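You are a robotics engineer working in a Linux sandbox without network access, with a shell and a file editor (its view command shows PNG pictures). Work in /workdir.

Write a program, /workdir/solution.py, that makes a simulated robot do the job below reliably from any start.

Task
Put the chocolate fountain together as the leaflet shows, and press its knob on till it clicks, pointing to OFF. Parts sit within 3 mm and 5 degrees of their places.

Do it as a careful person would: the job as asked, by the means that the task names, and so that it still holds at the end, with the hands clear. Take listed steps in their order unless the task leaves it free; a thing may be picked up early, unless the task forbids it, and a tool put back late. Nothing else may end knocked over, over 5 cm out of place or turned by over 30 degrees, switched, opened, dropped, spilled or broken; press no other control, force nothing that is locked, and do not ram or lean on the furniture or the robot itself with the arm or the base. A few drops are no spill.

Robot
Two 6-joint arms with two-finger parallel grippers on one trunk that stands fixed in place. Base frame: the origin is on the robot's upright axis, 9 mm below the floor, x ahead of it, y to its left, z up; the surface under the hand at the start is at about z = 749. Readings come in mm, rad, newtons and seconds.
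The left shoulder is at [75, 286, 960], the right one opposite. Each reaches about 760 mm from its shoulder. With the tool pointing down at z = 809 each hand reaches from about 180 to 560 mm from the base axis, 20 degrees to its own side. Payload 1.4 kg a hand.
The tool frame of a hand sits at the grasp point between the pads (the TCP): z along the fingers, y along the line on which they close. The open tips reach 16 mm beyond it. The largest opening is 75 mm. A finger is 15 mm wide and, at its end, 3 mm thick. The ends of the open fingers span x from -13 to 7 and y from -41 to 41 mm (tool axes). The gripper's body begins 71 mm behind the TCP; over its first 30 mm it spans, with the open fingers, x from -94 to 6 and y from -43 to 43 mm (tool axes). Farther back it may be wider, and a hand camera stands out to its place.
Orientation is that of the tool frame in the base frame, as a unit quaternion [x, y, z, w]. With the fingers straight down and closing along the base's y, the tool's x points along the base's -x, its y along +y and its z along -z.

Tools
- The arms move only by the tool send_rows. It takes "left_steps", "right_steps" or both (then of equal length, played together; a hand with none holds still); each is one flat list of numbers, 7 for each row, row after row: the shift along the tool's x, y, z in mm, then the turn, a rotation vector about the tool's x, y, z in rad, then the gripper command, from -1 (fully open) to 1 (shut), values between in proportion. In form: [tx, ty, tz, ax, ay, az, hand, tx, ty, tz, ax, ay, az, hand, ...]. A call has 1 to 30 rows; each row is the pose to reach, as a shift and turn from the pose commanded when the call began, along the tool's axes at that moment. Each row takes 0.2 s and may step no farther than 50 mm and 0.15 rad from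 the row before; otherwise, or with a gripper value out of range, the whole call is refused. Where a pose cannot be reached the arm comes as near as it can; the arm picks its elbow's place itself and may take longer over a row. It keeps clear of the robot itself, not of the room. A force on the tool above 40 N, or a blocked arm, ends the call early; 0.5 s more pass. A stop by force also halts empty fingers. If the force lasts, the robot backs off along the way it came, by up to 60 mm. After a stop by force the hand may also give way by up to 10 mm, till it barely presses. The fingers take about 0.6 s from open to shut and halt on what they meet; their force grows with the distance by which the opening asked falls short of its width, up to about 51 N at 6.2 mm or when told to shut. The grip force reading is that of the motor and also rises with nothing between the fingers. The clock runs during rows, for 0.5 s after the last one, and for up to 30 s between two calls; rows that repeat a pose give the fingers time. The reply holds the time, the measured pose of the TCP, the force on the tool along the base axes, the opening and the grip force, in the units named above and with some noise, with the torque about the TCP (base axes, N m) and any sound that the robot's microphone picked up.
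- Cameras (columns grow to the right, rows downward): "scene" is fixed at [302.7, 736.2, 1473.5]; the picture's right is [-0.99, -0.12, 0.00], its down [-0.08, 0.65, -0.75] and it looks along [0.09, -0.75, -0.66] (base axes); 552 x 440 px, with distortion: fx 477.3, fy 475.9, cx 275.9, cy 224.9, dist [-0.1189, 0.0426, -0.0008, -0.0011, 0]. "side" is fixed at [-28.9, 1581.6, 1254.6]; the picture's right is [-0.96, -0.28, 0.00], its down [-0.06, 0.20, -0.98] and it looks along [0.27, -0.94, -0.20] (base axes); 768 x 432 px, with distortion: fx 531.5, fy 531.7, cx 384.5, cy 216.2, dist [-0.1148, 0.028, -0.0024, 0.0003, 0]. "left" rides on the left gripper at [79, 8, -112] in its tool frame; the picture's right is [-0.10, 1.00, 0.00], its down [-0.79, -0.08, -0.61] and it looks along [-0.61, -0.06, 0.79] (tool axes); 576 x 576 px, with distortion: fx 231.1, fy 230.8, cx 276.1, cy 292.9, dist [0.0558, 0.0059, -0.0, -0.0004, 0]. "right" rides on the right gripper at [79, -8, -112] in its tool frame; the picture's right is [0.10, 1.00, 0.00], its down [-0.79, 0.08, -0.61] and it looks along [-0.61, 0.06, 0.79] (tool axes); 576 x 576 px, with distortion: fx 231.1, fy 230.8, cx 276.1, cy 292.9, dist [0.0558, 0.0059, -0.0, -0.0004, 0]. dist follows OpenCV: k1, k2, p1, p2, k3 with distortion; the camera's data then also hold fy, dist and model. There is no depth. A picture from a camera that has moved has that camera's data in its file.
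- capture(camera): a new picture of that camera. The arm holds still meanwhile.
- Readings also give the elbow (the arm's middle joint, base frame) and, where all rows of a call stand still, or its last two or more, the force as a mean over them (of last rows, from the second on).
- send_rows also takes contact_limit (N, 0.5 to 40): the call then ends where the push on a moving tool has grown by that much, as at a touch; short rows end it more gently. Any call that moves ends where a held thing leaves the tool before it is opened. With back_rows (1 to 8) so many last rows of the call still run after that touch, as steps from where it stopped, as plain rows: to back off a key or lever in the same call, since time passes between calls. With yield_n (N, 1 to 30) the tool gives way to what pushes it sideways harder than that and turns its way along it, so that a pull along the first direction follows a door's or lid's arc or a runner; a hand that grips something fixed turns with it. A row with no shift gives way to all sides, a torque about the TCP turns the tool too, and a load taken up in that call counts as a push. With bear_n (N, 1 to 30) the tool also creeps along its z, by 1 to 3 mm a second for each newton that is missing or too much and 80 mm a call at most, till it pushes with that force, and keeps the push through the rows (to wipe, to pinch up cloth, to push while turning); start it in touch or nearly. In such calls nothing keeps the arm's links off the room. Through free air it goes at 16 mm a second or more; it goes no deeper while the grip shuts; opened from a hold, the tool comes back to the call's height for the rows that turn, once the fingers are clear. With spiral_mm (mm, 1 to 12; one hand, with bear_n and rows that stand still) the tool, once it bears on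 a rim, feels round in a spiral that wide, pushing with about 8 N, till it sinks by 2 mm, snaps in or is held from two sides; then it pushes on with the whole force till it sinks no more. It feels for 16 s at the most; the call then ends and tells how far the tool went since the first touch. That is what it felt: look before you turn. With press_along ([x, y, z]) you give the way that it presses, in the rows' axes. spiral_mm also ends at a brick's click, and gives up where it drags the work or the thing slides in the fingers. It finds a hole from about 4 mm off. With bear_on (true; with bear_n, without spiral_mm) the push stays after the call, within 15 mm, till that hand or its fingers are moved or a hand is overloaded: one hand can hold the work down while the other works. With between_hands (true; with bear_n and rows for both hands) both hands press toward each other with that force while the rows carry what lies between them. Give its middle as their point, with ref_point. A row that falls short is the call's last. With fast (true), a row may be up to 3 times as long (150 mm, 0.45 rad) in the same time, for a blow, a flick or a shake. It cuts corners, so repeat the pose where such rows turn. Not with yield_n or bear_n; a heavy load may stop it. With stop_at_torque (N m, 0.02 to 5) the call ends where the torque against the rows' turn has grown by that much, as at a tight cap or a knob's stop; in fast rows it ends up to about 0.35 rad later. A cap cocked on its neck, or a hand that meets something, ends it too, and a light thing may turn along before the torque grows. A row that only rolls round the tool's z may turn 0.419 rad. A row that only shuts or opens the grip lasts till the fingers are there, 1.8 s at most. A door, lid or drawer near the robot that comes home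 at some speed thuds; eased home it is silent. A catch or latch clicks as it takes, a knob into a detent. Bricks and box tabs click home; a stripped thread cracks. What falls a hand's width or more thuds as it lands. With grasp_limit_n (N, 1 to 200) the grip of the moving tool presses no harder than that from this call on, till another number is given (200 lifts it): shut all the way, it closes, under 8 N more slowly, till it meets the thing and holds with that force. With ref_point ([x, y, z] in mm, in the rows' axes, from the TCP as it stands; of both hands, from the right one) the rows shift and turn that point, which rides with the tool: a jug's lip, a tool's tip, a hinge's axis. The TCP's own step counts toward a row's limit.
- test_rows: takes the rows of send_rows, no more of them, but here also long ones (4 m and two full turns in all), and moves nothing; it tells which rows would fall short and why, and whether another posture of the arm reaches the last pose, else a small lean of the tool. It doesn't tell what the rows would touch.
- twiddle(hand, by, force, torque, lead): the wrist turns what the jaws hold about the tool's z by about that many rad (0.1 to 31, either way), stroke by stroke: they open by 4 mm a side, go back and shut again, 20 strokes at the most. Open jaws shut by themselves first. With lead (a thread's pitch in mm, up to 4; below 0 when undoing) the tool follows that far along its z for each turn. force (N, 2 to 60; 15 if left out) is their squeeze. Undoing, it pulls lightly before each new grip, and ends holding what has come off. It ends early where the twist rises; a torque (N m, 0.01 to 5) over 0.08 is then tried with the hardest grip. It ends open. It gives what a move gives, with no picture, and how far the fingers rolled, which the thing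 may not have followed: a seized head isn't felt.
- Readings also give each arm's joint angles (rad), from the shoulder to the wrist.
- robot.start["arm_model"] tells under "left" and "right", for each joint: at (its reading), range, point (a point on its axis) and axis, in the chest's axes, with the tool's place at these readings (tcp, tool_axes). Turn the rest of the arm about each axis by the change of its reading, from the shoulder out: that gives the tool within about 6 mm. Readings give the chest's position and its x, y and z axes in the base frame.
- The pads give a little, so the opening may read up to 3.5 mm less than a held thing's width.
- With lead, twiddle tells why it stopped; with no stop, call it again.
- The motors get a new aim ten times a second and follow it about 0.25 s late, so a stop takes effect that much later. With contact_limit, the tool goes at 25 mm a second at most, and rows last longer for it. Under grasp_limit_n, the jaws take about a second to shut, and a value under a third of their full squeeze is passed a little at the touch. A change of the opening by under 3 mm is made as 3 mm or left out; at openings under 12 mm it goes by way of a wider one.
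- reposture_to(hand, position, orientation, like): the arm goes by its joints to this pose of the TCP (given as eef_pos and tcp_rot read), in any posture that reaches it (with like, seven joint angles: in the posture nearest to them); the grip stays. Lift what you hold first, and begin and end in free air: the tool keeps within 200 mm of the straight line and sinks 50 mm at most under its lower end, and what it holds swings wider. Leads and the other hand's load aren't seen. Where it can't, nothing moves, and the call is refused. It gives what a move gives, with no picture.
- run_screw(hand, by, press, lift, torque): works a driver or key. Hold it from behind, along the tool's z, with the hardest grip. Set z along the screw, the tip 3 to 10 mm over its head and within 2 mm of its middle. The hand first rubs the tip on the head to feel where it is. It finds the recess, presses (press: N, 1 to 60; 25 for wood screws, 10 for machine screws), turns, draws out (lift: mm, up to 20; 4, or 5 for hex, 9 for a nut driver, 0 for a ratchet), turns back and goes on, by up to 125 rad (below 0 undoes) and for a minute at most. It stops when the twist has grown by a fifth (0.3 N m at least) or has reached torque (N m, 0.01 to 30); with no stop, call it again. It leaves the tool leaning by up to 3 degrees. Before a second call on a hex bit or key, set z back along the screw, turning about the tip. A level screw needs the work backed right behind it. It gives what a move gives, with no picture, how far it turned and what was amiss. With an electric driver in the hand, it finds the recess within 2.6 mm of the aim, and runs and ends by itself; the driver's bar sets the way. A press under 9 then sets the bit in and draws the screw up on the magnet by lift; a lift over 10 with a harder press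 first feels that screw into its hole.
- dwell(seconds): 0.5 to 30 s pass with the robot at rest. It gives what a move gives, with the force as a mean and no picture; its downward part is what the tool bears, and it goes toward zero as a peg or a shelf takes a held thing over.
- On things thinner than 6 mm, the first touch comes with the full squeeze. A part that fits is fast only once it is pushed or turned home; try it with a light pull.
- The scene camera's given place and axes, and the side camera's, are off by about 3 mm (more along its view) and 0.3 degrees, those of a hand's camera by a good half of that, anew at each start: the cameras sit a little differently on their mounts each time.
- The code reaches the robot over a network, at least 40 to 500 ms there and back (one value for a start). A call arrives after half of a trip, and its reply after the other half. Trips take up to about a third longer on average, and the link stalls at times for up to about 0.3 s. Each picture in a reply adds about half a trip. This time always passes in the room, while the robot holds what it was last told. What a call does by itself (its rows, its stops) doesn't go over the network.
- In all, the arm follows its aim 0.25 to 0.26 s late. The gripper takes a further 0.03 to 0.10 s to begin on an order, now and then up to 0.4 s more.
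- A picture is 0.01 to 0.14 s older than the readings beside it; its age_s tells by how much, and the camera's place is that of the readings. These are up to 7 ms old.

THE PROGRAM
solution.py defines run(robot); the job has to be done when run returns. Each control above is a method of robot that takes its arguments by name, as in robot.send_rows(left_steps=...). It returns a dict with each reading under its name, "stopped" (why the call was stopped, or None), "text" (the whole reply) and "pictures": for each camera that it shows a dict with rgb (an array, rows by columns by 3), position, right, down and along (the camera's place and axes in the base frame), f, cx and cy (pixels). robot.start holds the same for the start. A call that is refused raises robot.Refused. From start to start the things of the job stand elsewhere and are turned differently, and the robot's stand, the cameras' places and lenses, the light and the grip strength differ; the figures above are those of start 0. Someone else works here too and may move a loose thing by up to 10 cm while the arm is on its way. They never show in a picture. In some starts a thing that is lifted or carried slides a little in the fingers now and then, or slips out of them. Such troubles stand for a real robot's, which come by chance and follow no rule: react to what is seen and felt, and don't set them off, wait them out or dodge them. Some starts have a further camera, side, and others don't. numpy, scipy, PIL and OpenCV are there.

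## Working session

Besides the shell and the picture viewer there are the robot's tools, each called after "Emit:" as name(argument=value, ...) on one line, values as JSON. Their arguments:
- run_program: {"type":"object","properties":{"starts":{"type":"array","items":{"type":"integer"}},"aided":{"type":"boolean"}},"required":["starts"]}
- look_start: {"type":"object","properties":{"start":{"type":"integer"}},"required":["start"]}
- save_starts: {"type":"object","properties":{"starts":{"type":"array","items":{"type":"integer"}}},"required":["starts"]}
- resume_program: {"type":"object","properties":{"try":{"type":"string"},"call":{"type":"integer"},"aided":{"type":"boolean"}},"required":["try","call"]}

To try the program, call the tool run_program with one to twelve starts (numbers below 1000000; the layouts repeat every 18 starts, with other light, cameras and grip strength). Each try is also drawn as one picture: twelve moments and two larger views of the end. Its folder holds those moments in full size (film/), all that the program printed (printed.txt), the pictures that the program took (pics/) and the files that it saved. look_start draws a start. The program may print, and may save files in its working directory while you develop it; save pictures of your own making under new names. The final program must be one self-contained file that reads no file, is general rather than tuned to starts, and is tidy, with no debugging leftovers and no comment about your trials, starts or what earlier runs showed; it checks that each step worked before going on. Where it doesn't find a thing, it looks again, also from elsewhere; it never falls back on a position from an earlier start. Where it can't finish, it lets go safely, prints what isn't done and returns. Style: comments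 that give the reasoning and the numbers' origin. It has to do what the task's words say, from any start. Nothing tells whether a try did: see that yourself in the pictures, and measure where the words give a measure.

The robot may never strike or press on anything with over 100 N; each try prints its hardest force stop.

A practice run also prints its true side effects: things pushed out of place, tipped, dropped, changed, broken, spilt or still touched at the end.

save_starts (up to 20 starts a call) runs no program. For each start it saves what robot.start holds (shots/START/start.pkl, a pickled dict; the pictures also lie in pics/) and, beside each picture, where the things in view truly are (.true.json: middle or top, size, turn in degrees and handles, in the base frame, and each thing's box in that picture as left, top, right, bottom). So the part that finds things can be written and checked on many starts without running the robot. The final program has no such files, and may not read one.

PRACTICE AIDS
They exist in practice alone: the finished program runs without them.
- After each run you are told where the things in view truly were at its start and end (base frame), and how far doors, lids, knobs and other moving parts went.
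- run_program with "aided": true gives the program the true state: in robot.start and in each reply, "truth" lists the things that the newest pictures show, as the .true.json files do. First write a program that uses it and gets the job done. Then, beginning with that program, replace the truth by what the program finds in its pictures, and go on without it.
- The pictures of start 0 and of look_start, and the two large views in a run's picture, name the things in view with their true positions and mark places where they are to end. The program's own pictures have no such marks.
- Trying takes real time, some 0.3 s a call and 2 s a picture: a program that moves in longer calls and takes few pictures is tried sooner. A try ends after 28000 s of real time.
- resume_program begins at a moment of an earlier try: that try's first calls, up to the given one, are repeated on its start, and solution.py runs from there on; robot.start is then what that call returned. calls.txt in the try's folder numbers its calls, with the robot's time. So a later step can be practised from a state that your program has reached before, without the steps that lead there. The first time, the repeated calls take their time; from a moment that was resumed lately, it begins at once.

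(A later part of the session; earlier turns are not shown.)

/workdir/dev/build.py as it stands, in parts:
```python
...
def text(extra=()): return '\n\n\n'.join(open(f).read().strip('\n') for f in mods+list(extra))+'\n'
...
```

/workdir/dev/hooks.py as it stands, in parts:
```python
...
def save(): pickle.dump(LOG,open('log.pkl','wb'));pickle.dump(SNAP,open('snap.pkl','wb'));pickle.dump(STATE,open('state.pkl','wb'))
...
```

```bash
cd /workdir && sed -n 1626,2061p solution.py
```

```text
        super().__init__(f"the {name} is not where it was")
        bottom = job.world.bottom(name)
        job.doubtful |= {bottom} if bottom == "base" else {bottom, name}


class Stuck(Trouble):
    """A part that is well in hand has not gone onto its seat."""


class Carry:
    """One part's way in one hand."""

    def __init__(self, job, name, move):
        self.job, self.world, self.arm = job, job.world, job.arms[move.side]
        self.name, self.side, self.move, self.grasp = name, move.side, move, move.grasp
        self.cameras = [move.side]
        self.origin = None

    # ------------------------------------------------------------ taking

    def confirm(self):
        """Makes sure that the part is still there: someone may have moved it meanwhile."""
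        if self.job.look(self.side, focus=self.world.bottom(self.name), doubt=SHOVED).share(self.name) < UNSEEN:
            raise Missing(self.job, self.name)

    def gripping(self):
        return self.world.where(self.name) @ self.move.take @ self.grasp.hold

    def grip(self):
        job, world, arm, name, side = self.job, self.world, self.arm, self.name, self.side
        arm.set_gap(self.grasp.gap)
        planned = self.gripping() @ BACK_OFF
        job.travel(side, world.joints(side, planned))
        world.loosen(world.bottom(name), [1, 1, 0, 0, 0, 0.12 if name == "knob" else 0.03])
        self.confirm()
        if np.linalg.norm((self.gripping() @ BACK_OFF - planned)[:3, 3]) > 15:  # the grasp has to be planned anew
            raise Missing(job, name)
        job.slide(side, self.gripping() @ pose((0, 0, -18)))
        self.confirm()
        for k in range(8):  # an outstretched arm comes to rest up to 5 mm off
            if np.linalg.norm(job.ease(side, self.gripping())) < (1.0 if name == "knob" else 1.8) + 0.35 * k:
                break
        else:
            raise Trouble(f"the fingers do not get to the {name}")
        arm.set_gap(0)
        # The pads give by up to 3.5 mm; any other opening means that they have not met the part as planned.
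        if abs(arm.gap - self.grasp.width) > min(4, 0.7 * self.grasp.width):
            raise Missing(job, name)

    def take(self):
        job, world, arm, name, side = self.job, self.world, self.arm, self.name, self.side
        if name == "knob" and self.grasp.pitch >= 20:  # too flat a view to read its mark
            job.look_at(middle(name, world.where(name)), [side], 180, 65, focus=name, doubt=SHOVED)
        self.grip()
        # What sits on a pin or a tube has to come off it straight.
        straight = headroom(world, name) + 10 if astride(world, name) else 35 * (name == "auger")
        # The pads centre the part between them; along them it stays where it stood.
        out = way_out(world, name)
        self.origin = shifted(world.where(name), out) @ self.move.take @ inverse(self.move.put)
        held = inverse(self.move.put @ self.grasp.hold)
        held[[0, 2], 3] = (inverse(world.where(side)) @ world.where(name))[[0, 2], 3]
        world.put(name, side, held, [1.5, 1, 1.5, 0.03, 0.03, 0.03])
        arm.load = SHAPES[name].kg, middle(name, held)
        stood = world.where(name)
        for _ in range(3):  # a part that slides down between the pads is lifted anew
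            start = self.tool_for(stood)
            if straight or out.any():
                job.ease(side, shifted(start, straight * UP if straight else out + 2 * UP), swings=2, free=False)
            job.slide(side, shifted(start, out + max(55, straight) * UP))
            self.check()
            if (world.where(name) - stood)[2, 3] > 32:
                break

    # ------------------------------------------------------------ holding

    def holding(self):
        return self.world.parent.get(self.name) == self.side and self.arm.gap > max(self.grasp.width - 8, 1.2)

    def check(self):
        """Finds anew how the part sits in the fingers."""
        if not self.holding():
            raise Trouble(f"the {self.name} has slipped out of the fingers")
        self.world.loosen(self.name, [1, 0.2, 1, 0.003, 0.015, 0.003])
        held = self.world.local(self.name)
        above_pads = SHAPES[self.name].height - inverse(held)[2, 3]  # it can slide down by that much and still be held
        for slid in (SLID, 3 * SLID):
            doubt = np.vstack([np.diag(slid), np.r_[held[:3, 2] * above_pads / 2.5, 0, 0, 0]])
            views = [self.job.look(camera, focus=self.name, doubt=doubt) for camera in self.cameras]
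            if not views[0].share(self.name) < UNSEEN:
                return views
        raise Trouble(f"the {self.name} has shifted too far in the fingers")

    def tool_for(self, T):
        return T @ inverse(self.world.local(self.name))

    def travel(self, T):
        self.job.travel(self.side, self.world.joints(self.side, T))

    def ease(self, T, **how):
        return self.job.ease(self.side, self.tool_for(T), self.world.local(self.name)[:3, 3], **how)

    # ------------------------------------------------------------ fitting

    def watch(self, point, passes):
        """Brings the other hand to where it sees point from the side: one camera cannot tell depth."""
        world, other = self.world, OTHER[self.side]
        sweep = [world.joints(self.side, self.tool_for(T)) for T in passes]
        slope, across = 20, heading(world.where(self.side)[:3, 1]) + np.pi / 2
        if self.name == "knob":  # a finger would hide it, and one of the cameras has to see its top
            slope, across = 20 if self.grasp.pitch < 20 else 50, across + np.pi / 2
        with contextlib.suppress(Trouble):
            q = plan_view(world, other, point, 180, slope, across, sweep)
            self.cameras = [self.side, other]
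            self.job.travel(other, q)

    def threaded(self):
        """Whether the part has to go down over the auger."""
        return self.name != "knob" and self.world.parent["auger"] == "base"

    def over_seat(self, height):
        world = self.world
        T = shifted(seat(world, self.name), height * UP)
        if self.threaded():  # the auger leans a little on its pin: meet its tip, then draw it upright
            tip = apply(world.where("auger"), UP * SHAPES["auger"].height)
            caught = headroom(world, self.name) - 32  # the tip is then well inside the bore
            upright = max(caught - 30, STEPS[self.name][2] + 5)
            T[:2, 3] += (tip - T[:3, 3])[:2] * np.interp(height, [upright, max(caught, upright + 1)], [0, 1])
        return T

    def height(self):
        return (self.world.where(self.name) - seat(self.world, self.name))[2, 3]

    def line_up(self, height, within, free=False):
        """Looks at part and seat together, and centres the one over the other to within that many mm."""
        if np.fmax.reduce([view.share(*self.world.stack("base")) for view in self.check()]) < UNSEEN:
            raise Missing(self.job, "base")
        for _ in range(4):
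            if np.linalg.norm((self.world.where(self.name) - self.over_seat(height))[:3, 3] * [1, 1, 0.3]) < within:
                break
            self.ease(self.over_seat(height), free=free)

    def rub(self, T):
        """Feels for the way in round T, along a spiral of three turns."""
        out = np.r_[np.sqrt(np.linspace(0, 1, 28)), 0]
        path = shifted(T, 3.5 * out[:, None] * turn(2, 6 * np.pi * out)[..., 0])
        self.arm.shake(self.world.joints(self.side, self.tool_for(path)), swings=2, free=False)

    def lower(self, height):
        """Whether the part goes down to that height. The soft arm lets a part that catches stay behind,
        with a push of a few newtons. It then gives way to the side as well, which the rubbing makes up for."""
        for rubs_left in (2, 1, 0):
            if self.ease(self.over_seat(height), swings=5, free=False)[2] < 8.5:
                return True
            if rubs_left:
                T = self.over_seat(self.height() - 8)
                self.rub(shifted(T, self.ease(T, swings=3, free=False) * [-1, -1, 0]))
        return False

    def bear(self, newtons):
        """From the next move on, the part is pushed straight down with that force."""
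        self.arm.load = SHAPES[self.name].kg - newtons / 9.81, middle(self.name, self.world.local(self.name))

    def on_shaft(self):
        """On top of the shaft the knob is 8 mm over its seat; round the shaft it is 2 mm, and centred."""
        return np.linalg.norm((self.world.where("knob") - self.over_seat(0))[:3, 3] * [1.5, 1.5, 1]) < 5

    def press(self):
        """Works the knob onto its shaft, pushes harder and harder, and tells whether the click was heard."""
        world, arm, clicks = self.world, self.arm, self.arm.clicks
        goal = aim = self.over_seat(7)
        self.ease(goal, swings=3, free=False)
        try:
            for newtons in (3, 3, 3, 4, 5):  # with more, friction pins it to the top
                self.bear(newtons)
                self.ease(aim, swings=4, free=False)
                if self.on_shaft() or newtons == 5:
                    break
                aim = shifted(aim, 0.8 * (goal - world.where("knob"))[:3, 3] * [1, 1, 0])
                self.rub(aim)
            aim = world.where("knob")
            for newtons in np.arange(6, HARDEST_PRESS + 1, 2):
                if arm.clicks > clicks or (newtons == 14 and not self.on_shaft()):
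                    break
                self.bear(newtons)
                self.ease(aim, swings=2, free=False)
        finally:
            T = world.where(self.side)
            self.bear(0)
            arm.send(np.linspace(arm.aim, arm.resting(world.joints(self.side, T)), 8))
        return arm.clicks > clicks

    def fit(self):
        """Lowers the part in stages of under 30 mm. It is lined up at the top, over all that it has to pass,
        and again at the gate, 5 mm short of where its close fit begins."""
        world, name = self.world, self.name
        top, gate = headroom(world, name) + 8, STEPS[name][2] + 5
        if name == "knob":  # from right above it would hide its shaft
            self.travel(self.tool_for(self.over_seat(6)) @ BACK_OFF)
            self.watch(self.over_seat(12)[:3, 3], [self.over_seat(0)])
            self.check()
            self.ease(self.over_seat(top))
        else:
            self.travel(self.tool_for(self.over_seat(top + 10)))
            self.ease(self.over_seat(top))
            self.watch(self.over_seat(top + 10)[:3, 3], [self.over_seat(0), self.over_seat(top / 2)])
        self.line_up(top, 1.5, True)
        marks = list(np.linspace(top, gate, int((top - gate) / 28) + 2)[1:]) + [gate - 20] * (gate > 20) + [-3]
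        misses = 0
        while marks:
            if not (self.press() if name == "knob" and marks[0] < 0 else self.lower(marks[0])):
                misses += 1
                if misses > 3:
                    raise Stuck(f"the {name} does not go on")
                self.ease(self.over_seat(gate if name == "knob" else self.height() + 6), free=False)
                self.line_up(self.height(), 0.7)
            elif marks.pop(0) == gate:
                if top - gate > 70:
                    self.watch(self.over_seat(gate)[:3, 3], [self.over_seat(h) for h in (0, top / 2, top)])
                self.line_up(gate, 0.7 if name == "auger" else 1.0, not self.threaded())
        self.arm.load = Arm.EMPTY
        if name != "knob":
            self.ease(self.over_seat(-3), swings=4, free=False)
            self.check()
            # From half way on it is guided, and its weight does the rest once the fingers let go.
            if self.height() > STEPS[name][2] / 2 or not astride(world, name, 7):
                raise Stuck(f"the {name} is not down on its seat")
        self.leave_on_seat()

    # ------------------------------------------------------------ letting go

    def let_go(self):
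        self.arm.load = Arm.EMPTY
        self.arm.send([self.arm.resting(self.arm.q)])
        self.arm.set_gap(self.grasp.gap)

    def back_off(self):
        self.job.slide(self.side, self.world.where(self.side) @ BACK_OFF)
        return [self.job.look(camera) for camera in self.cameras]

    def leave_on_seat(self):
        self.let_go()
        self.world.put(self.name, STEPS[self.name][0], on_carrier(self.name), [0.4, 0.4, 0.5, 0.01, 0.01, 0.03])
        if not self.job.sees(self.name, self.back_off(), OTHER[self.side]):
            self.lose()

    def lose(self):
        """Enters a part that has got away as being somewhere on the table under its last place."""
        self.job.stand(self.name, pose([*self.world.where(self.name)[:2, 3], self.world.where("table")[2, 3]]), 1)
        if self.name != "auger":  # that may have dropped back onto its peg, so it is looked for there first
            self.job.astray.add(self.name)

    def set_down(self, T):
        self.travel(self.tool_for(shifted(T, 30 * UP)))
        self.job.look(self.side, focus=self.name, doubt=SLID)
        self.ease(shifted(T, 4 * UP))
        self.arm.load = Arm.EMPTY
        self.ease(shifted(T, -2 * UP), swings=4, free=False)
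        missed_by = (self.world.where(self.name) - T)[:3, 3] * [1, 1, 0]
        self.let_go()
        self.job.stand(self.name, shifted(T, missed_by), 2)
        if lean(T) > 30:  # it may roll, or drop onto its foot
            self.job.astray.add(self.name)
        self.back_off()

    def give_up(self, keep=False):
        """Ends with the hand clear of the work, and empty unless it is to keep the part."""
        job, world, name = self.job, self.world, self.name
        if self.holding():
            if astride(world, name):
                self.ease(self.over_seat(headroom(world, name) + 15), swings=2, free=False)
            job.park(OTHER[self.side])
            self.cameras = [self.side]
            if keep:
                self.travel(self.tool_for(shifted(self.origin, 55 * UP)))
            else:
                self.set_down(self.origin)
        elif world.parent[name] == self.side and astride(world, name):
            self.leave_on_seat()
        else:
            self.let_go()
            if world.parent[name] == self.side:
                self.lose()
            if np.linalg.norm((self.gripping() - world.where(self.side))[:3, 3]) < 30:
                job.slide(self.side, world.where(self.side) @ pose((0, 0, -40)))

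    def drag(self, T):
        """Slides the base to T. The pads alone slip on its polished boss, so the hand takes its payload's
        worth off the weight."""
        world, arm, side = self.world, self.arm, self.side
        self.grip()
        start = world.where(side)
        hold = inverse(world.where("base")) @ start
        for kg, at in ((0.5, start), (1.0, start), (1.35, start), (1.35, T @ hold), (0.7, None)):
            arm.load = kg, apply(inverse(hold), 85 * UP)
            self.job.ease(side, world.where(side) if at is None else at, swings=9 if at is not start else 2, free=False)
        at = world.where(side) @ inverse(hold)
        self.let_go()
        self.job.stand("base", pose([*at[:2, 3], T[2, 3]], turn(2, heading(at[:, 0]))), 3)
        self.job.astray.add("base")
        self.job.slide(side, world.where(side) @ BACK_OFF)


# ---------------------------------------------------------------- the job

def better_base(world, first_heading):
    """A pose of the base in which the knob's seat is easier to get at, or None if it is good as it is.

    The turn from the first heading stays at 23 degrees, well within the 30 allowed. It is made about a
    point 100 mm along the panel, so that a sideways pull does most of it; the middle moves some 20 mm.
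    """
    base = world.where("base")
    others = np.vstack([apply(T, SHAPES[name].skin) for name, T in world.poses().items()
                        if world.bottom(name) != "base"])
    finished = {**{name: seat(world, name) for name in STEPS}, "base": base, "shaft": world.where("shaft")}

    def cost(T):
        moved = {name: T @ inverse(base) @ at for name, at in finished.items()}
        return cheapest("knob", rate(world, "knob", moved["knob"], 18, True, moved))

    options = [(cost(base) - 3, None)]  # a turn has to make a tight grasp clearly easier
    for degrees in (-23, 23, -16, 16) if options[0][0] > 5 else ():
        angle = wrap(first_heading + np.radians(degrees) - heading(base[:, 0]))
        # The soft arm may leave the boss behind, so there has to be room for a turn about the boss, too.
        poses = [spun(base, apply(base, (x, 0, 0)), angle) for x in (100, 60, 20)]
        if 0.08 < abs(angle) < 0.5 and min(SHAPES["base"].distance(apply(inverse(T), others)).min() for T in poses) > 6:
            options.append((cost(poses[1]), poses[0]))
    return min(options, key=first)[1]


def turn_base(job):
    """A panel that faces away is out of reach once the basin is on, so the bare base is turned a little."""
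    world = job.world
    first_heading = heading(world.where("base")[:, 0])
    for _ in range(3):
        job.tidy()
        T = better_base(world, first_heading)
        move = T is not None and Move("base", rate(world, "base", world.where("base"), 10), rate(world, "base", T, 10))
        if not move or np.isinf(move.cost):
            return
        carry = Carry(job, "base", move)
        try:
            carry.drag(T)
        except Trouble:
            carry.give_up()
            job.astray.add("base")


def neighbours(world, name):
    """The loose parts that leave less than a hand's room beside a part, the nearest first."""
    skin = apply(world.where(name), SHAPES[name].skin)
    gaps = [(SHAPES[other].distance(apply(inverse(world.where(other)), skin)).min(), other)
            for other in world.held_by("table") if other in STEPS and other != name]
    return [other for gap, other in sorted(gaps) if gap < 60]


def bring(job, name, later=None):
    """Takes a part to its seat, or with later (see plan_carry) only to a handier place on the table."""
    world, failed, spot = job.world, [], None
    for attempt in range(9):
        job.tidy()
        if seated(world, name):
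            return
        if world.parent[name] not in SIDES:
            move, spot = plan_carry(world, name, seat_rates(world, name), failed, later)
            if move is None and not later and neighbours(world, name):
                bring(job, neighbours(world, name)[0], {name: world.where(name)})
                continue
            if move is None:
                raise Trouble(f"no grasp takes the {name} to its place")
            job.carry = Carry(job, name, move)
        try:
            if world.parent[name] not in SIDES:
                job.carry.take()
            if spot is None:
                job.carry.fit()
            else:
                job.carry.set_down(spot)
                if later:
                    return
        except Trouble as trouble:
            if attempt or not isinstance(trouble, Missing):
                failed.append(job.carry.move)
            try:
                # The auger's peg is no easier to hit than its seat, so it stays in the hand for the next try.
                job.carry.give_up(keep=isinstance(trouble, (Missing, Stuck) if name == "auger" else Missing))
            except Trouble:
                job.carry.give_up()
    if not seated(world, name):
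        raise Trouble(f"the {name} could not be fitted")


def make_room(job):
    """Parts are moved out of the way first where the basin has to be drawn past them, or where the growing
    fountain would hem them in."""
    world, order = job.world, list(STEPS)
    for k, name in list(enumerate(order))[2:]:
        job.tidy()
        at, out, later = world.where(name), way_out(world, "basin"), {part: seat(world, part) for part in order[:k]}
        drawn = shifted(world.where("basin"), out)
        if out.any() and np.linalg.norm((drawn - at)[:2, 3]) < SHAPES["basin"].radius + SHAPES[name].radius + 25:
            later = {"basin": drawn}
        else:
            then = cheapest(name, rate(world, name, at, 55, moved=later))
            if then <= 9 or then <= cheapest(name, rate(world, name, at, 55)) + 4:
                continue
        with contextlib.suppress(Trouble):  # it may still be got at in its turn
            bring(job, name, later)


def inspect(job):
    """Looks at the whole fountain from both sides, and gives the parts that are not seen in their places."""
    world = job.world
    views = [view for side in SIDES for view in job.look_at(apply(world.where("base"), (30, 0, 150)), [side], 330, 35)]
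    covered = [name for name in STEPS if name == "auger" or "tube" in name]  # each was seen before the next went on
    return [name for name in STEPS if not ((name in covered or job.sees(name, views, "left")) and seated(world, name))]


def run(robot):
    job, undone = Job(robot), list(STEPS)
    try:
        job.survey()
        turn_base(job)
        make_room(job)
        while undone:
            bring(job, undone[0])
            undone.pop(0)
        undone = inspect(job)
    except Trouble as trouble:
        print(f"Stopping: {trouble}.")
        if job.carry and job.carry.holding():
            with contextlib.suppress(Trouble):
                job.carry.give_up()
    for side in SIDES:
        with contextlib.suppress(Trouble):
            job.park(side)
    print(f"Not fitted: {', '.join(undone)}." if undone else "The fountain is put together, with its knob at OFF.")
```

```bash
cd /workdir && python3 - <<'E'
from PIL import Image, ImageDraw
def sheet(files,out,s=384,n=4):
    W=Image.new('RGB',(s*n,s*((len(files)+n-1)//n)))
    for i,f in enumerate(files):
        im=Image.open(f).convert('RGB'); im.thumbnail((s,s)); ImageDraw.Draw(im).text((3,3),f.split('/')[-1],fill=(255,255,0))
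        W.paste(im,((i%n)*s,(i//n)*s))
    W.save(out)
p='runs/044_start1002/pics/'
sheet([p+x+'.png' for x in '329_right 330_left 336_left 338_left 348_scene 350_right 352_right 357_right'.split()],'tmp/s1002.png')
p='runs/044_start1008/pics/'
sheet([p+x+'.png' for x in '389_right 395_right 398_right 405_right 411_right 417_right 418_scene 420_right'.split()],'tmp/s1008.png')
E
```

```text
(no output)
```

View /workdir/tmp/s1002.png

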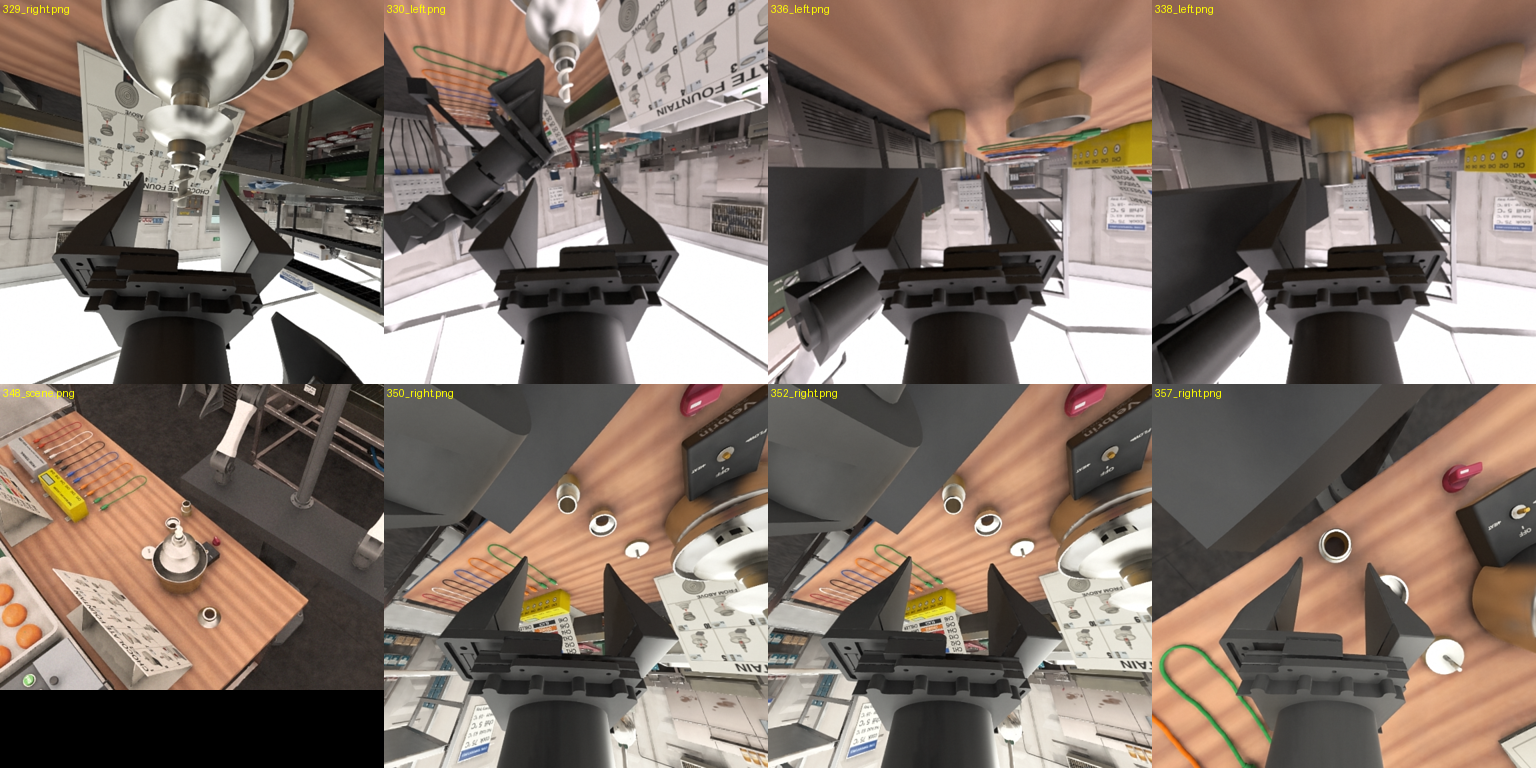

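View /workdir/tmp/s1008.png

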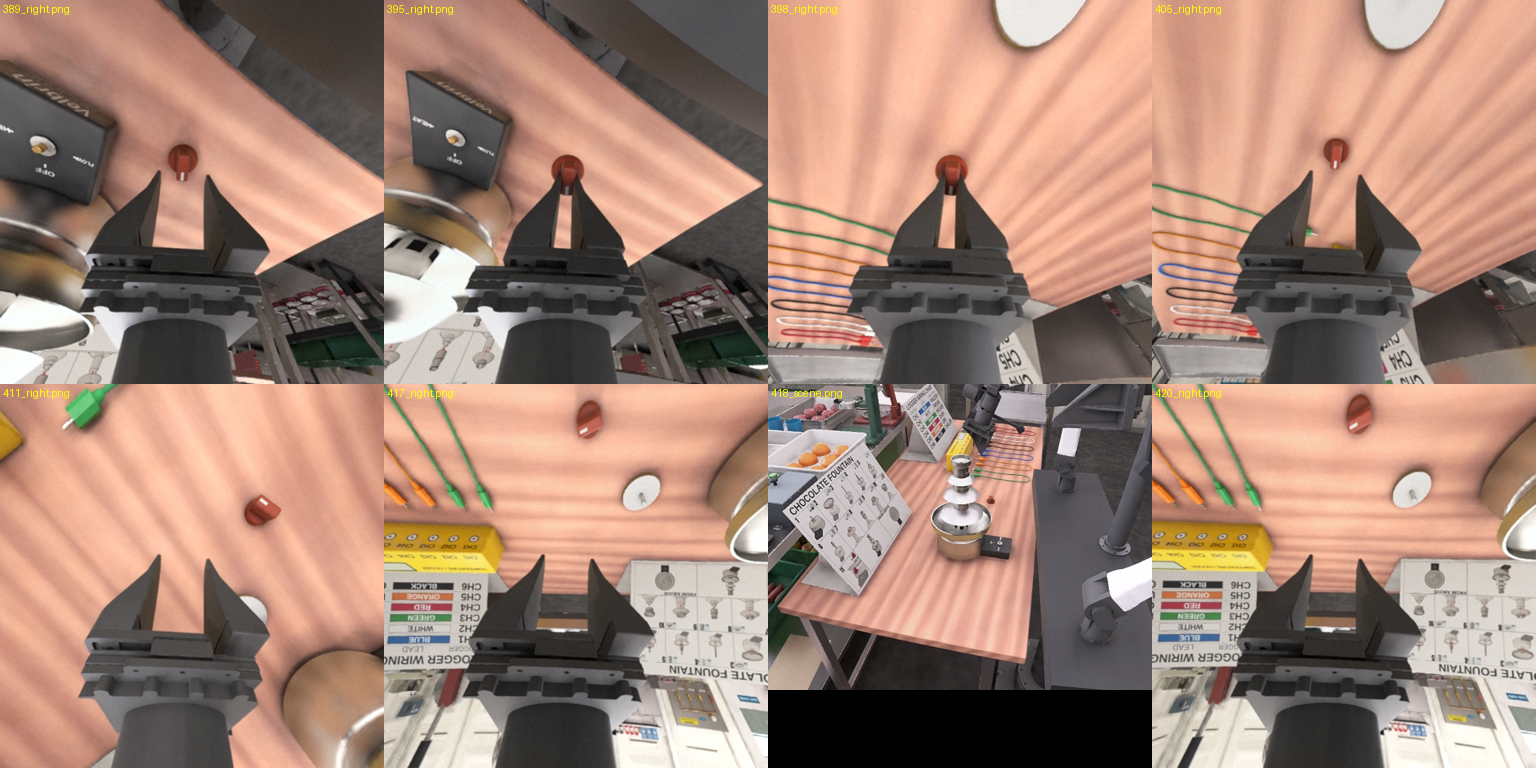

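Emit:
run_program(starts=[1010,1011,1012,1013,1014,1015,1016,1017,54321,777777])

```text
start 1010: the program ran to its end; ended at 1428 s after 491 calls; force stops 0; side effects: none; picture: runs/045_start1010/film.png
truly, at the start (base frame, mm): fountain base middle [418.0, -2.0, 805.0], turned 99.0 degrees; fountain basin middle [293.0, 198.0, 761.0], turned -75.0 degrees; long column tube middle [492.0, 156.0, 791.0], turned 101.0 degrees; large fountain tier middle [371.0, -357.0, 759.0], turned 10.0 degrees; medium column tube middle [367.0, -144.0, 779.0], turned -81.0 degrees; medium fountain tier middle [527.0, -219.0, 757.0], turned -139.0 degrees; short column tube middle [600.0, -10.0, 771.0], turned -100.0 degrees; small fountain tier middle [512.0, 269.0, 755.0], turned 41.0 degrees; fountain crown middle [584.0, 137.0, 759.0], turned -71.0 degrees; fountain auger middle [686.0, -250.0, 847.0], turned -67.0 degrees; fountain knob middle [294.0, -187.0, 753.0], turned -67.0 degrees
truly, at the end (base frame, mm): fountain base middle [418.0, -2.0, 805.0], turned 99.0 degrees; fountain basin middle [378.0, -7.0, 836.0], turned -88.0 degrees; long column tube middle [379.0, -8.0, 870.0], turned 81.0 degrees; large fountain tier middle [379.0, -7.0, 888.0], turned 140.0 degrees; medium column tube middle [379.0, -8.0, 944.0], turned -110.0 degrees; medium fountain tier middle [379.0, -7.0, 952.0], turned -103.0 degrees; short column tube middle [378.0, -9.0, 998.0], turned -115.0 degrees; small fountain tier middle [378.0, -9.0, 1000.0], turned 2.0 degrees; fountain crown middle [379.0, -9.0, 1032.0], turned -96.0 degrees; fountain auger middle [378.0, -8.0, 934.0], turned -33.0 degrees; fountain knob middle [500.0, 12.0, 786.0], turned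 100.0 degrees
truly, parts that move: date tag printer roll cover turns from 0 (shut) to 100 (open) degrees: -0 at the start, -0 to -0 on the way, -0 at the end
The fountain is put together, with its knob at OFF.

start 1011: the program ran to its end; ended at 1086 s after 401 calls; force stops 0; side effects: none; picture: runs/045_start1011/film.png
truly, at the start (base frame, mm): fountain base middle [370.0, 138.0, 811.0], turned -78.0 degrees; fountain basin middle [304.0, 326.0, 767.0], turned 14.0 degrees; long column tube middle [538.0, 194.0, 797.0], turned 72.0 degrees; large fountain tier middle [339.0, -257.0, 765.0], turned -3.0 degrees; medium column tube middle [558.0, 17.0, 785.0], turned 134.0 degrees; medium fountain tier middle [426.0, -44.0, 763.0], turned -94.0 degrees; short column tube middle [319.0, -76.0, 777.0], turned -49.0 degrees; small fountain tier middle [515.0, 366.0, 761.0], turned -172.0 degrees; fountain crown middle [702.0, -62.0, 765.0], turned -169.0 degrees; fountain auger middle [609.0, -85.0, 853.0], turned -79.0 degrees; fountain knob middle [244.0, -22.0, 759.0], turned 126.0 degrees; green lead middle [423.0, -372.0, 750.0]; orange lead middle [444.0, -478.0, 750.0]; green plug middle [563.0, -370.0, 754.0], turned -79.0 degrees; orange plug middle [574.0, -425.0, 754.0], turned -79.0 degrees; green plug middle [553.0, -320.0, 754.0], turned -79.0 degrees
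truly, at the end (base frame, mm): fountain base middle [370.0, 138.0, 811.0], turned -78.0 degrees; fountain basin middle [409.0, 147.0, 842.0], turned 13.0 degrees; long column tube middle [409.0, 147.0, 876.0], turned 144.0 degrees; large fountain tier middle [409.0, 147.0, 894.0], turned 28.0 degrees; medium column tube middle [410.0, 146.0, 950.0], turned 134.0 degrees; medium fountain tier middle [410.0, 146.0, 958.0], turned -88.0 degrees; short column tube middle [410.0, 147.0, 1004.0], turned -15.0 degrees; small fountain tier middle [411.0, 147.0, 1006.0], turned 157.0 degrees; fountain crown middle [410.0, 147.0, 1038.0], turned -143.0 degrees; fountain auger middle [409.0, 147.0, 940.0], turned -50.0 degrees; fountain knob middle [288.0, 120.0, 792.0], turned -77.0 degrees
truly, parts that move: date tag printer roll cover turns from 0 (shut) to 100 (open) degrees: 10.6 at the start, 10.6 to 10.6 on the way, 10.6 at the end
The fountain is put together, with its knob at OFF.

start 1012: the program ran to its end; ended at 1148 s after 429 calls; force stops 0; side effects: none; picture: runs/045_start1012/film.png
truly, at the start (base frame, mm): fountain base middle [420.0, -133.0, 806.0], turned -95.0 degrees; fountain basin middle [298.0, 133.0, 761.0], turned -46.0 degrees; long column tube middle [551.0, -296.0, 791.0], turned -108.0 degrees; large fountain tier middle [220.0, -414.0, 759.0], turned 25.0 degrees; medium column tube middle [341.0, -257.0, 779.0], turned -98.0 degrees; medium fountain tier middle [402.0, -382.0, 757.0], turned -115.0 degrees; short column tube middle [239.0, -201.0, 771.0], turned 111.0 degrees; small fountain tier middle [530.0, 80.0, 755.0], turned -11.0 degrees; fountain crown middle [487.0, -518.0, 759.0], turned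 -127.0 degrees; fountain auger middle [531.0, -373.0, 847.0], turned -94.0 degrees; fountain knob middle [243.0, -109.0, 753.0], turned -65.0 degrees; green lead middle [246.0, -607.0, 744.0]; drying peg middle [531.0, -373.0, 759.0], turned -94.0 degrees; green plug middle [386.0, -596.0, 749.0], turned -96.0 degrees; green plug middle [380.0, -648.0, 749.0], turned -96.0 degrees
truly, at the end (base frame, mm): fountain base middle [420.0, -133.0, 806.0], turned -95.0 degrees; fountain basin middle [461.0, -136.0, 836.0], turned -92.0 degrees; long column tube middle [460.0, -136.0, 870.0], turned -91.0 degrees; large fountain tier middle [461.0, -136.0, 889.0], turned -76.0 degrees; medium column tube middle [460.0, -136.0, 944.0], turned -110.0 degrees; medium fountain tier middle [461.0, -136.0, 952.0], turned -83.0 degrees; short column tube middle [461.0, -135.0, 998.0], turned 152.0 degrees; small fountain tier middle [461.0, -135.0, 1000.0], turned -16.0 degrees; fountain crown middle [461.0, -134.0, 1032.0], turned -71.0 degrees; fountain auger middle [460.0, -137.0, 934.0], turned -57.0 degrees; fountain knob middle [336.0, -125.0, 787.0], turned -95.0 degrees
truly, parts that move: date tag printer roll cover turns from 0 (shut) to 100 (open) degrees: -0 at the start, -0 to -0 on the way, -0 at the end
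The fountain is put together, with its knob at OFF.

start 1013: the program ran to its end; ended at 1468 s after 465 calls; force stops 0; side effects: none; picture: runs/045_start1013/film.png
truly, at the start (base frame, mm): fountain base middle [516.0, -112.0, 803.0], turned 92.0 degrees; fountain basin middle [386.0, 105.0, 758.0], turned -71.0 degrees; long column tube middle [446.0, -327.0, 788.0], turned 118.0 degrees; large fountain tier middle [342.0, -441.0, 756.0], turned 94.0 degrees; medium column tube middle [345.0, -292.0, 776.0], turned -43.0 degrees; medium fountain tier middle [502.0, -462.0, 754.0], turned 86.0 degrees; short column tube middle [583.0, -246.0, 768.0], turned 43.0 degrees; small fountain tier middle [589.0, 86.0, 752.0], turned -28.0 degrees; fountain crown middle [310.0, -91.0, 756.0], turned -135.0 degrees; fountain auger middle [644.0, -390.0, 844.0], turned -95.0 degrees; fountain knob middle [362.0, -196.0, 750.0], turned 94.0 degrees; green lead middle [411.0, -612.0, 741.0]; green plug middle [546.0, -577.0, 746.0], turned -86.0 degrees; drying peg middle [644.0, -390.0, 756.0], turned -95.0 degrees; green plug middle [550.0, -629.0, 746.0], turned -86.0 degrees
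truly, at the end (base frame, mm): fountain base middle [498.0, -109.0, 803.0], turned 68.0 degrees; fountain basin middle [462.0, -94.0, 833.0], turned -90.0 degrees; long column tube middle [462.0, -94.0, 867.0], turned 118.0 degrees; large fountain tier middle [463.0, -93.0, 886.0], turned -42.0 degrees; medium column tube middle [462.0, -93.0, 941.0], turned -1.0 degrees; medium fountain tier middle [462.0, -93.0, 949.0], turned 132.0 degrees; short column tube middle [462.0, -93.0, 995.0], turned 50.0 degrees; small fountain tier middle [462.0, -93.0, 997.0], turned -53.0 degrees; fountain crown middle [462.0, -94.0, 1029.0], turned -118.0 degrees; fountain auger middle [461.0, -94.0, 931.0], turned -76.0 degrees; fountain knob middle [576.0, -140.0, 784.0], turned 68.0 degrees
truly, parts that move: date tag printer roll cover turns from 0 (shut) to 100 (open) degrees: -0 at the start, -0 to -0 on the way, -0 at the end
The fountain is put together, with its knob at OFF.

start 1014: the program ran to its end; ended at 1025 s after 384 calls; force stops 0; side effects: none; picture: runs/045_start1014/film.png
truly, at the start (base frame, mm): fountain base middle [428.0, 249.0, 796.0], turned -56.0 degrees; fountain basin middle [265.0, 370.0, 751.0], turned -57.0 degrees; long column tube middle [649.0, 206.0, 781.0], turned -160.0 degrees; large fountain tier middle [565.0, -128.0, 749.0], turned -144.0 degrees; medium column tube middle [330.0, 91.0, 769.0], turned 112.0 degrees; medium fountain tier middle [543.0, 73.0, 747.0], turned 123.0 degrees; short column tube middle [574.0, 360.0, 761.0], turned 83.0 degrees; small fountain tier middle [366.0, 535.0, 745.0], turned 108.0 degrees; fountain crown middle [449.0, 440.0, 749.0], turned -177.0 degrees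; fountain auger middle [686.0, 30.0, 837.0], turned -40.0 degrees; fountain knob middle [406.0, 24.0, 743.0], turned -159.0 degrees
truly, at the end (base frame, mm): fountain base middle [428.0, 249.0, 796.0], turned -56.0 degrees; fountain basin middle [462.0, 272.0, 826.0], turned -119.0 degrees; long column tube middle [462.0, 271.0, 860.0], turned 175.0 degrees; large fountain tier middle [462.0, 271.0, 878.0], turned -64.0 degrees; medium column tube middle [462.0, 271.0, 934.0], turned 170.0 degrees; medium fountain tier middle [463.0, 270.0, 942.0], turned 132.0 degrees; short column tube middle [463.0, 271.0, 988.0], turned 79.0 degrees; small fountain tier middle [463.0, 270.0, 990.0], turned 57.0 degrees; fountain crown middle [463.0, 271.0, 1022.0], turned -174.0 degrees; fountain auger middle [461.0, 271.0, 924.0], turned -20.0 degrees; fountain knob middle [358.0, 203.0, 776.0], turned -58.0 degrees
truly, parts that move: date tag printer roll cover turns from 0 (shut) to 100 (open) degrees: -0 at the start, -0 to -0 on the way, -0 at the end; date tag printer saturday key slides from 0 (shut) to 4 (open) mm: -0 at the start, -0 to -0 on the way, -0 at the end; date tag printer sunday key slides from 0 (shut) to 4 (open) mm: -0 at the start, -0 to -0 on the way, -0 at the end
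The fountain is put together, with its knob at OFF.

start 1015: the program ran to its end; ended at 1137 s after 409 calls; force stops 0; side effects: none; picture: runs/045_start1015/film.png
truly, at the start (base frame, mm): fountain base middle [449.0, 13.0, 814.0], turned -86.0 degrees; fountain basin middle [438.0, 329.0, 769.0], turned 82.0 degrees; long column tube middle [580.0, 146.0, 799.0], turned 131.0 degrees; large fountain tier middle [317.0, -235.0, 767.0], turned 159.0 degrees; medium column tube middle [668.0, 40.0, 787.0], turned -158.0 degrees; medium fountain tier middle [504.0, -227.0, 765.0], turned 75.0 degrees; short column tube middle [625.0, -96.0, 779.0], turned 93.0 degrees; small fountain tier middle [581.0, 245.0, 763.0], turned -97.0 degrees; fountain crown middle [677.0, 161.0, 767.0], turned 4.0 degrees; fountain auger middle [642.0, -259.0, 855.0], turned -111.0 degrees; fountain knob middle [481.0, 156.0, 761.0], turned -61.0 degrees; green lead middle [322.0, -419.0, 752.0]
truly, at the end (base frame, mm): fountain base middle [449.0, 13.0, 814.0], turned -86.0 degrees; fountain basin middle [490.0, 15.0, 844.0], turned 41.0 degrees; long column tube middle [490.0, 15.0, 878.0], turned 134.0 degrees; large fountain tier middle [490.0, 16.0, 897.0], turned 163.0 degrees; medium column tube middle [490.0, 15.0, 952.0], turned -138.0 degrees; medium fountain tier middle [490.0, 15.0, 960.0], turned 101.0 degrees; short column tube middle [489.0, 15.0, 1006.0], turned 87.0 degrees; small fountain tier middle [490.0, 14.0, 1008.0], turned -65.0 degrees; fountain crown middle [490.0, 14.0, 1040.0], turned -14.0 degrees; fountain auger middle [489.0, 16.0, 942.0], turned -87.0 degrees; fountain knob middle [365.0, 7.0, 795.0], turned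 -86.0 degrees
truly, parts that move: date tag printer roll cover turns from 0 (shut) to 100 (open) degrees: -0 at the start, -0 to -0 on the way, -0 at the end
The fountain is put together, with its knob at OFF.

start 1016: the program ran to its end; ended at 1106 s after 403 calls; force stops 0; side effects: none; picture: runs/045_start1016/film.png
truly, at the start (base frame, mm): fountain base middle [452.0, -126.0, 804.0], turned -106.0 degrees; fountain basin middle [461.0, 135.0, 760.0], turned -102.0 degrees; long column tube middle [589.0, 53.0, 790.0], turned -92.0 degrees; large fountain tier middle [276.0, -327.0, 757.0], turned -100.0 degrees; medium column tube middle [256.0, -174.0, 778.0], turned -2.0 degrees; medium fountain tier middle [470.0, -451.0, 756.0], turned -42.0 degrees; short column tube middle [281.0, -53.0, 770.0], turned 31.0 degrees; small fountain tier middle [632.0, 179.0, 754.0], turned -105.0 degrees; fountain crown middle [582.0, -304.0, 758.0], turned 2.0 degrees; fountain auger middle [471.0, -286.0, 846.0], turned -77.0 degrees; fountain knob middle [307.0, 101.0, 752.0], turned 66.0 degrees; green lead middle [275.0, -560.0, 742.0]; orange lead middle [251.0, -665.0, 742.0]; green plug middle [415.0, -565.0, 747.0], turned -103.0 degrees; green plug middle [404.0, -615.0, 747.0], turned -103.0 degrees; orange plug middle [391.0, -670.0, 747.0], turned -103.0 degrees
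truly, at the end (base frame, mm): fountain base middle [452.0, -126.0, 804.0], turned -106.0 degrees; fountain basin middle [491.0, -137.0, 835.0], turned -124.0 degrees; long column tube middle [491.0, -136.0, 869.0], turned -108.0 degrees; large fountain tier middle [491.0, -136.0, 887.0], turned -170.0 degrees; medium column tube middle [492.0, -137.0, 943.0], turned -61.0 degrees; medium fountain tier middle [492.0, -137.0, 951.0], turned 1.0 degrees; short column tube middle [492.0, -137.0, 997.0], turned 62.0 degrees; small fountain tier middle [493.0, -137.0, 999.0], turned -135.0 degrees; fountain crown middle [492.0, -136.0, 1031.0], turned 10.0 degrees; fountain auger middle [490.0, -137.0, 933.0], turned -49.0 degrees; fountain knob middle [371.0, -103.0, 785.0], turned -104.0 degrees
truly, parts that move: date tag printer roll cover turns from 0 (shut) to 100 (open) degrees: -0 at the start, -0 to -0 on the way, -0 at the end
The fountain is put together, with its knob at OFF.

start 1017: the program ran to its end; ended at 1226 s after 442 calls; force stops 0; side effects: none; picture: runs/045_start1017/film.png
truly, at the start (base frame, mm): fountain base middle [539.0, 88.0, 802.0], turned 103.0 degrees; fountain basin middle [306.0, 259.0, 758.0], turned -75.0 degrees; long column tube middle [557.0, 248.0, 788.0], turned -59.0 degrees; large fountain tier middle [380.0, -231.0, 756.0], turned -10.0 degrees; medium column tube middle [377.0, 36.0, 776.0], turned -22.0 degrees; medium fountain tier middle [669.0, -220.0, 754.0], turned 46.0 degrees; short column tube middle [368.0, -77.0, 768.0], turned -171.0 degrees; small fountain tier middle [551.0, 371.0, 752.0], turned -152.0 degrees; fountain crown middle [552.0, -67.0, 756.0], turned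 106.0 degrees; fountain auger middle [694.0, -66.0, 844.0], turned -73.0 degrees; fountain knob middle [307.0, 44.0, 750.0], turned 158.0 degrees; green lead middle [497.0, -426.0, 741.0]
truly, at the end (base frame, mm): fountain base middle [529.0, 80.0, 802.0], turned 125.0 degrees; fountain basin middle [496.0, 57.0, 833.0], turned -99.0 degrees; long column tube middle [497.0, 57.0, 867.0], turned -83.0 degrees; large fountain tier middle [497.0, 57.0, 885.0], turned 82.0 degrees; medium column tube middle [497.0, 57.0, 941.0], turned -63.0 degrees; medium fountain tier middle [498.0, 58.0, 949.0], turned 79.0 degrees; short column tube middle [497.0, 57.0, 995.0], turned -150.0 degrees; small fountain tier middle [497.0, 56.0, 997.0], turned 172.0 degrees; fountain crown middle [496.0, 56.0, 1029.0], turned 51.0 degrees; fountain auger middle [496.0, 56.0, 931.0], turned -47.0 degrees; fountain knob middle [597.0, 128.0, 783.0], turned 125.0 degrees
truly, parts that move: date tag printer roll cover turns from 0 (shut) to 100 (open) degrees: -0 at the start, -0 to -0 on the way, -0 at the end
The fountain is put together, with its knob at OFF.

start 54321: the program ran to its end; ended at 1154 s after 408 calls; force stops 0; side effects: none; picture: runs/045_start54321/film.png
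truly, at the start (base frame, mm): fountain base middle [393.0, -201.0, 809.0], turned -82.0 degrees; fountain basin middle [396.0, 72.0, 764.0], turned -54.0 degrees; long column tube middle [610.0, -19.0, 794.0], turned -27.0 degrees; large fountain tier middle [273.0, -470.0, 762.0], turned -129.0 degrees; medium column tube middle [473.0, -372.0, 782.0], turned 102.0 degrees; medium fountain tier middle [506.0, -490.0, 760.0], turned 80.0 degrees; short column tube middle [595.0, -176.0, 774.0], turned -47.0 degrees; small fountain tier middle [609.0, 97.0, 758.0], turned -166.0 degrees; fountain crown middle [571.0, -252.0, 762.0], turned 77.0 degrees; fountain auger middle [652.0, -391.0, 850.0], turned -110.0 degrees; fountain knob middle [231.0, -139.0, 756.0], turned -96.0 degrees; green lead middle [310.0, -656.0, 747.0]; green plug middle [449.0, -643.0, 751.0], turned -95.0 degrees; drying peg middle [652.0, -391.0, 762.0], turned -110.0 degrees
truly, at the end (base frame, mm): fountain base middle [393.0, -201.0, 809.0], turned -82.0 degrees; fountain basin middle [433.0, -195.0, 839.0], turned -92.0 degrees; long column tube middle [432.0, -195.0, 873.0], turned -49.0 degrees; large fountain tier middle [433.0, -194.0, 891.0], turned 107.0 degrees; medium column tube middle [433.0, -195.0, 947.0], turned 120.0 degrees; medium fountain tier middle [434.0, -195.0, 955.0], turned 120.0 degrees; short column tube middle [434.0, -194.0, 1001.0], turned -113.0 degrees; small fountain tier middle [434.0, -194.0, 1003.0], turned 172.0 degrees; fountain crown middle [434.0, -194.0, 1035.0], turned 13.0 degrees; fountain auger middle [432.0, -196.0, 937.0], turned -84.0 degrees; fountain knob middle [309.0, -212.0, 789.0], turned -82.0 degrees
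truly, parts that move: date tag printer roll cover turns from 0 (shut) to 100 (open) degrees: -0 at the start, -0 to -0 on the way, -0 at the end
The fountain is put together, with its knob at OFF.

start 777777: the program ran to its end; ended at 1253 s after 410 calls; force stops 0; side effects: none; picture: runs/045_start777777/film.png
truly, at the start (base frame, mm): fountain base middle [393.0, -201.0, 795.0], turned -82.0 degrees; fountain basin middle [396.0, 72.0, 750.0], turned -54.0 degrees; long column tube middle [610.0, -19.0, 780.0], turned -27.0 degrees; large fountain tier middle [273.0, -470.0, 748.0], turned -129.0 degrees; medium column tube middle [473.0, -372.0, 768.0], turned 102.0 degrees; medium fountain tier middle [506.0, -490.0, 746.0], turned 80.0 degrees; short column tube middle [595.0, -176.0, 760.0], turned -47.0 degrees; small fountain tier middle [609.0, 97.0, 744.0], turned -166.0 degrees; fountain crown middle [571.0, -252.0, 748.0], turned 77.0 degrees; fountain auger middle [652.0, -391.0, 836.0], turned -110.0 degrees; fountain knob middle [231.0, -139.0, 742.0], turned -96.0 degrees
truly, at the end (base frame, mm): fountain base middle [393.0, -201.0, 795.0], turned -82.0 degrees; fountain basin middle [433.0, -195.0, 825.0], turned -91.0 degrees; long column tube middle [433.0, -195.0, 859.0], turned -48.0 degrees; large fountain tier middle [433.0, -195.0, 878.0], turned 121.0 degrees; medium column tube middle [433.0, -195.0, 933.0], turned 117.0 degrees; medium fountain tier middle [434.0, -195.0, 941.0], turned 120.0 degrees; short column tube middle [433.0, -194.0, 987.0], turned -115.0 degrees; small fountain tier middle [434.0, -194.0, 989.0], turned 173.0 degrees; fountain crown middle [434.0, -194.0, 1021.0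], turned 11.0 degrees; fountain auger middle [432.0, -196.0, 923.0], turned -85.0 degrees; fountain knob middle [309.0, -212.0, 776.0], turned -82.0 degrees
truly, parts that move: date tag printer roll cover turns from 0 (shut) to 100 (open) degrees: -0 at the start, -0 to -0 on the way, -0 at the end
The fountain is put together, with its knob at OFF.
```

```bash
cd /workdir && python3 - <<'E'
import numpy as np
names='basin long_tube large_tier med_tube med_tier short_tube small_tier crown auger knob'.split()
dz=[30.4,64.4,82.5,138.4,146.4,192.4,194.4,226.4,128.4,-19.3]
D={
1010:((418,-2,805,99),[(378,-7,836),(379,-8,870),(379,-7,888),(379,-8,944),(379,-7,952),(378,-9,998),(378,-9,1000),(379,-9,1032),(378,-8,934),(500,12,786)],100),
1011:((370,138,811,-78),[(409,147,842),(409,147,876),(409,147,894),(410,146,950),(410,146,958),(410,147,1004),(411,147,1006),(410,147,1038),(409,147,940),(288,120,792)],-77),
1012:((420,-133,806,-95),[(461,-136,836),(460,-136,870),(461,-136,889),(460,-136,944),(461,-136,952),(461,-135,998),(461,-135,1000),(461,-134,1032),(460,-137,934),(336,-125,787)],-95),
1013:((498,-109,803,68),[(462,-94,833),(462,-94,867),(463,-93,886),(462,-93,941),(462,-93,949),(462,-93,995),(462,-93,997),(462,-94,1029),(461,-94,931),(576,-140,784)],68),
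1014:((428,249,796,-56),[(462,272,826),(462,271,860),(462,271,878),(462,271,934),(463,270,942),(463,271,988),(463,270,990),(463,271,1022),(461,271,924),(358,203,776)],-58),
1015:((449,13,814,-86),[(490,15,844),(490,15,878),(490,16,897),(490,15,952),(490,15,960),(489,15,1006),(490,14,1008),(490,14,1040),(489,16,942),(365,7,795)],-86),
1016:((452,-126,804,-106),[(491,-137,835),(491,-136,869),(491,-136,887),(492,-137,943),(492,-137,951),(492,-137,997),(493,-137,999),(492,-136,1031),(490,-137,933),(371,-103,785)],-104),
1017:((529,80,802,125),[(496,57,833),(497,57,867),(497,57,885),(497,57,941),(498,58,949),(497,57,995),(497,56,997),(496,56,1029),(496,56,931),(597,128,783)],125),
54321:((393,-201,809,-82),[(433,-195,839),(432,-195,873),(433,-194,891),(433,-195,947),(434,-195,955),(434,-194,1001),(434,-194,1003),(434,-194,1035),(432,-196,937),(309,-212,789)],-82),
777777:((393,-201,795,-82),[(433,-195,825),(433,-195,859),(433,-195,878),(433,-195,933),(434,-195,941),(433,-194,987),(434,-194,989),(434,-194,1021),(432,-196,923),(309,-212,776)],-82)}
for s,(b,P,k) in D.items():
    y=np.radians(b[3]); u=np.array([-np.sin(y),np.cos(y)]); ax=np.array(b[:2])+40*u
    e=[np.linalg.norm(np.array(p)-np.r_[ax-(124*u if n=='knob' else 0),b[2]+z]) for n,p,z in zip(names,P,dz)]
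    print(s,'worst %.1f mm (%s)'%(max(e),names[int(np.argmax(e))]),'knob',k-b[3],'deg')
E
for d in runs/045_*; do echo "== $d: $(ls $d/pics | grep png | grep -B4 -A1 scene | grep -v '^000' | tr '\n' ' ')"; cmp solution.py $d/solution.py; done; grep -n -E "open\(|pickle|truth|np\.load|import " solution.py
```

```text
1010 worst 1.5 mm (med_tier) knob 1 deg
1011 worst 2.1 mm (small_tier) knob 1 deg
1012 worst 2.8 mm (crown) knob 0 deg
1013 worst 2.4 mm (large_tier) knob 0 deg
1014 worst 2.3 mm (med_tier) knob -2 deg
1015 worst 2.1 mm (crown) knob 0 deg
1016 worst 2.6 mm (small_tier) knob 2 deg
1017 worst 2.1 mm (med_tier) knob 0 deg
54321 worst 2.0 mm (crown) knob 0 deg
777777 worst 2.0 mm (small_tier) knob 0 deg
== runs/045_start1010: -- 246_right.png 247_left.png 253_right.png 255_right.png 263_scene.png 265_right.png 
== runs/045_start1011: 
== runs/045_start1012: 
== runs/045_start1013: -- 027_left.png 030_left.png 036_right.png 038_right.png 057_scene.png 059_right.png 
== runs/045_start1014: -- 267_left.png 268_right.png 274_left.png 279_left.png 280_scene.png 282_left.png 
== runs/045_start1015: -- 304_right.png 305_left.png 310_left.png 316_left.png 317_scene.png 319_left.png 
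== runs/045_start1016: -- 275_right.png 276_left.png 281_right.png 283_right.png 292_scene.png 294_right.png 
== runs/045_start1017: -- 027_left.png 030_left.png 036_left.png 038_left.png 057_scene.png 059_left.png 
== runs/045_start54321: 
== runs/045_start777777: 
14:import contextlib
15:import copy
16:import itertools
18:import cv2
19:import numpy as np
20:from scipy.spatial import ConvexHull
21:from scipy.spatial.transform import Rotation
```

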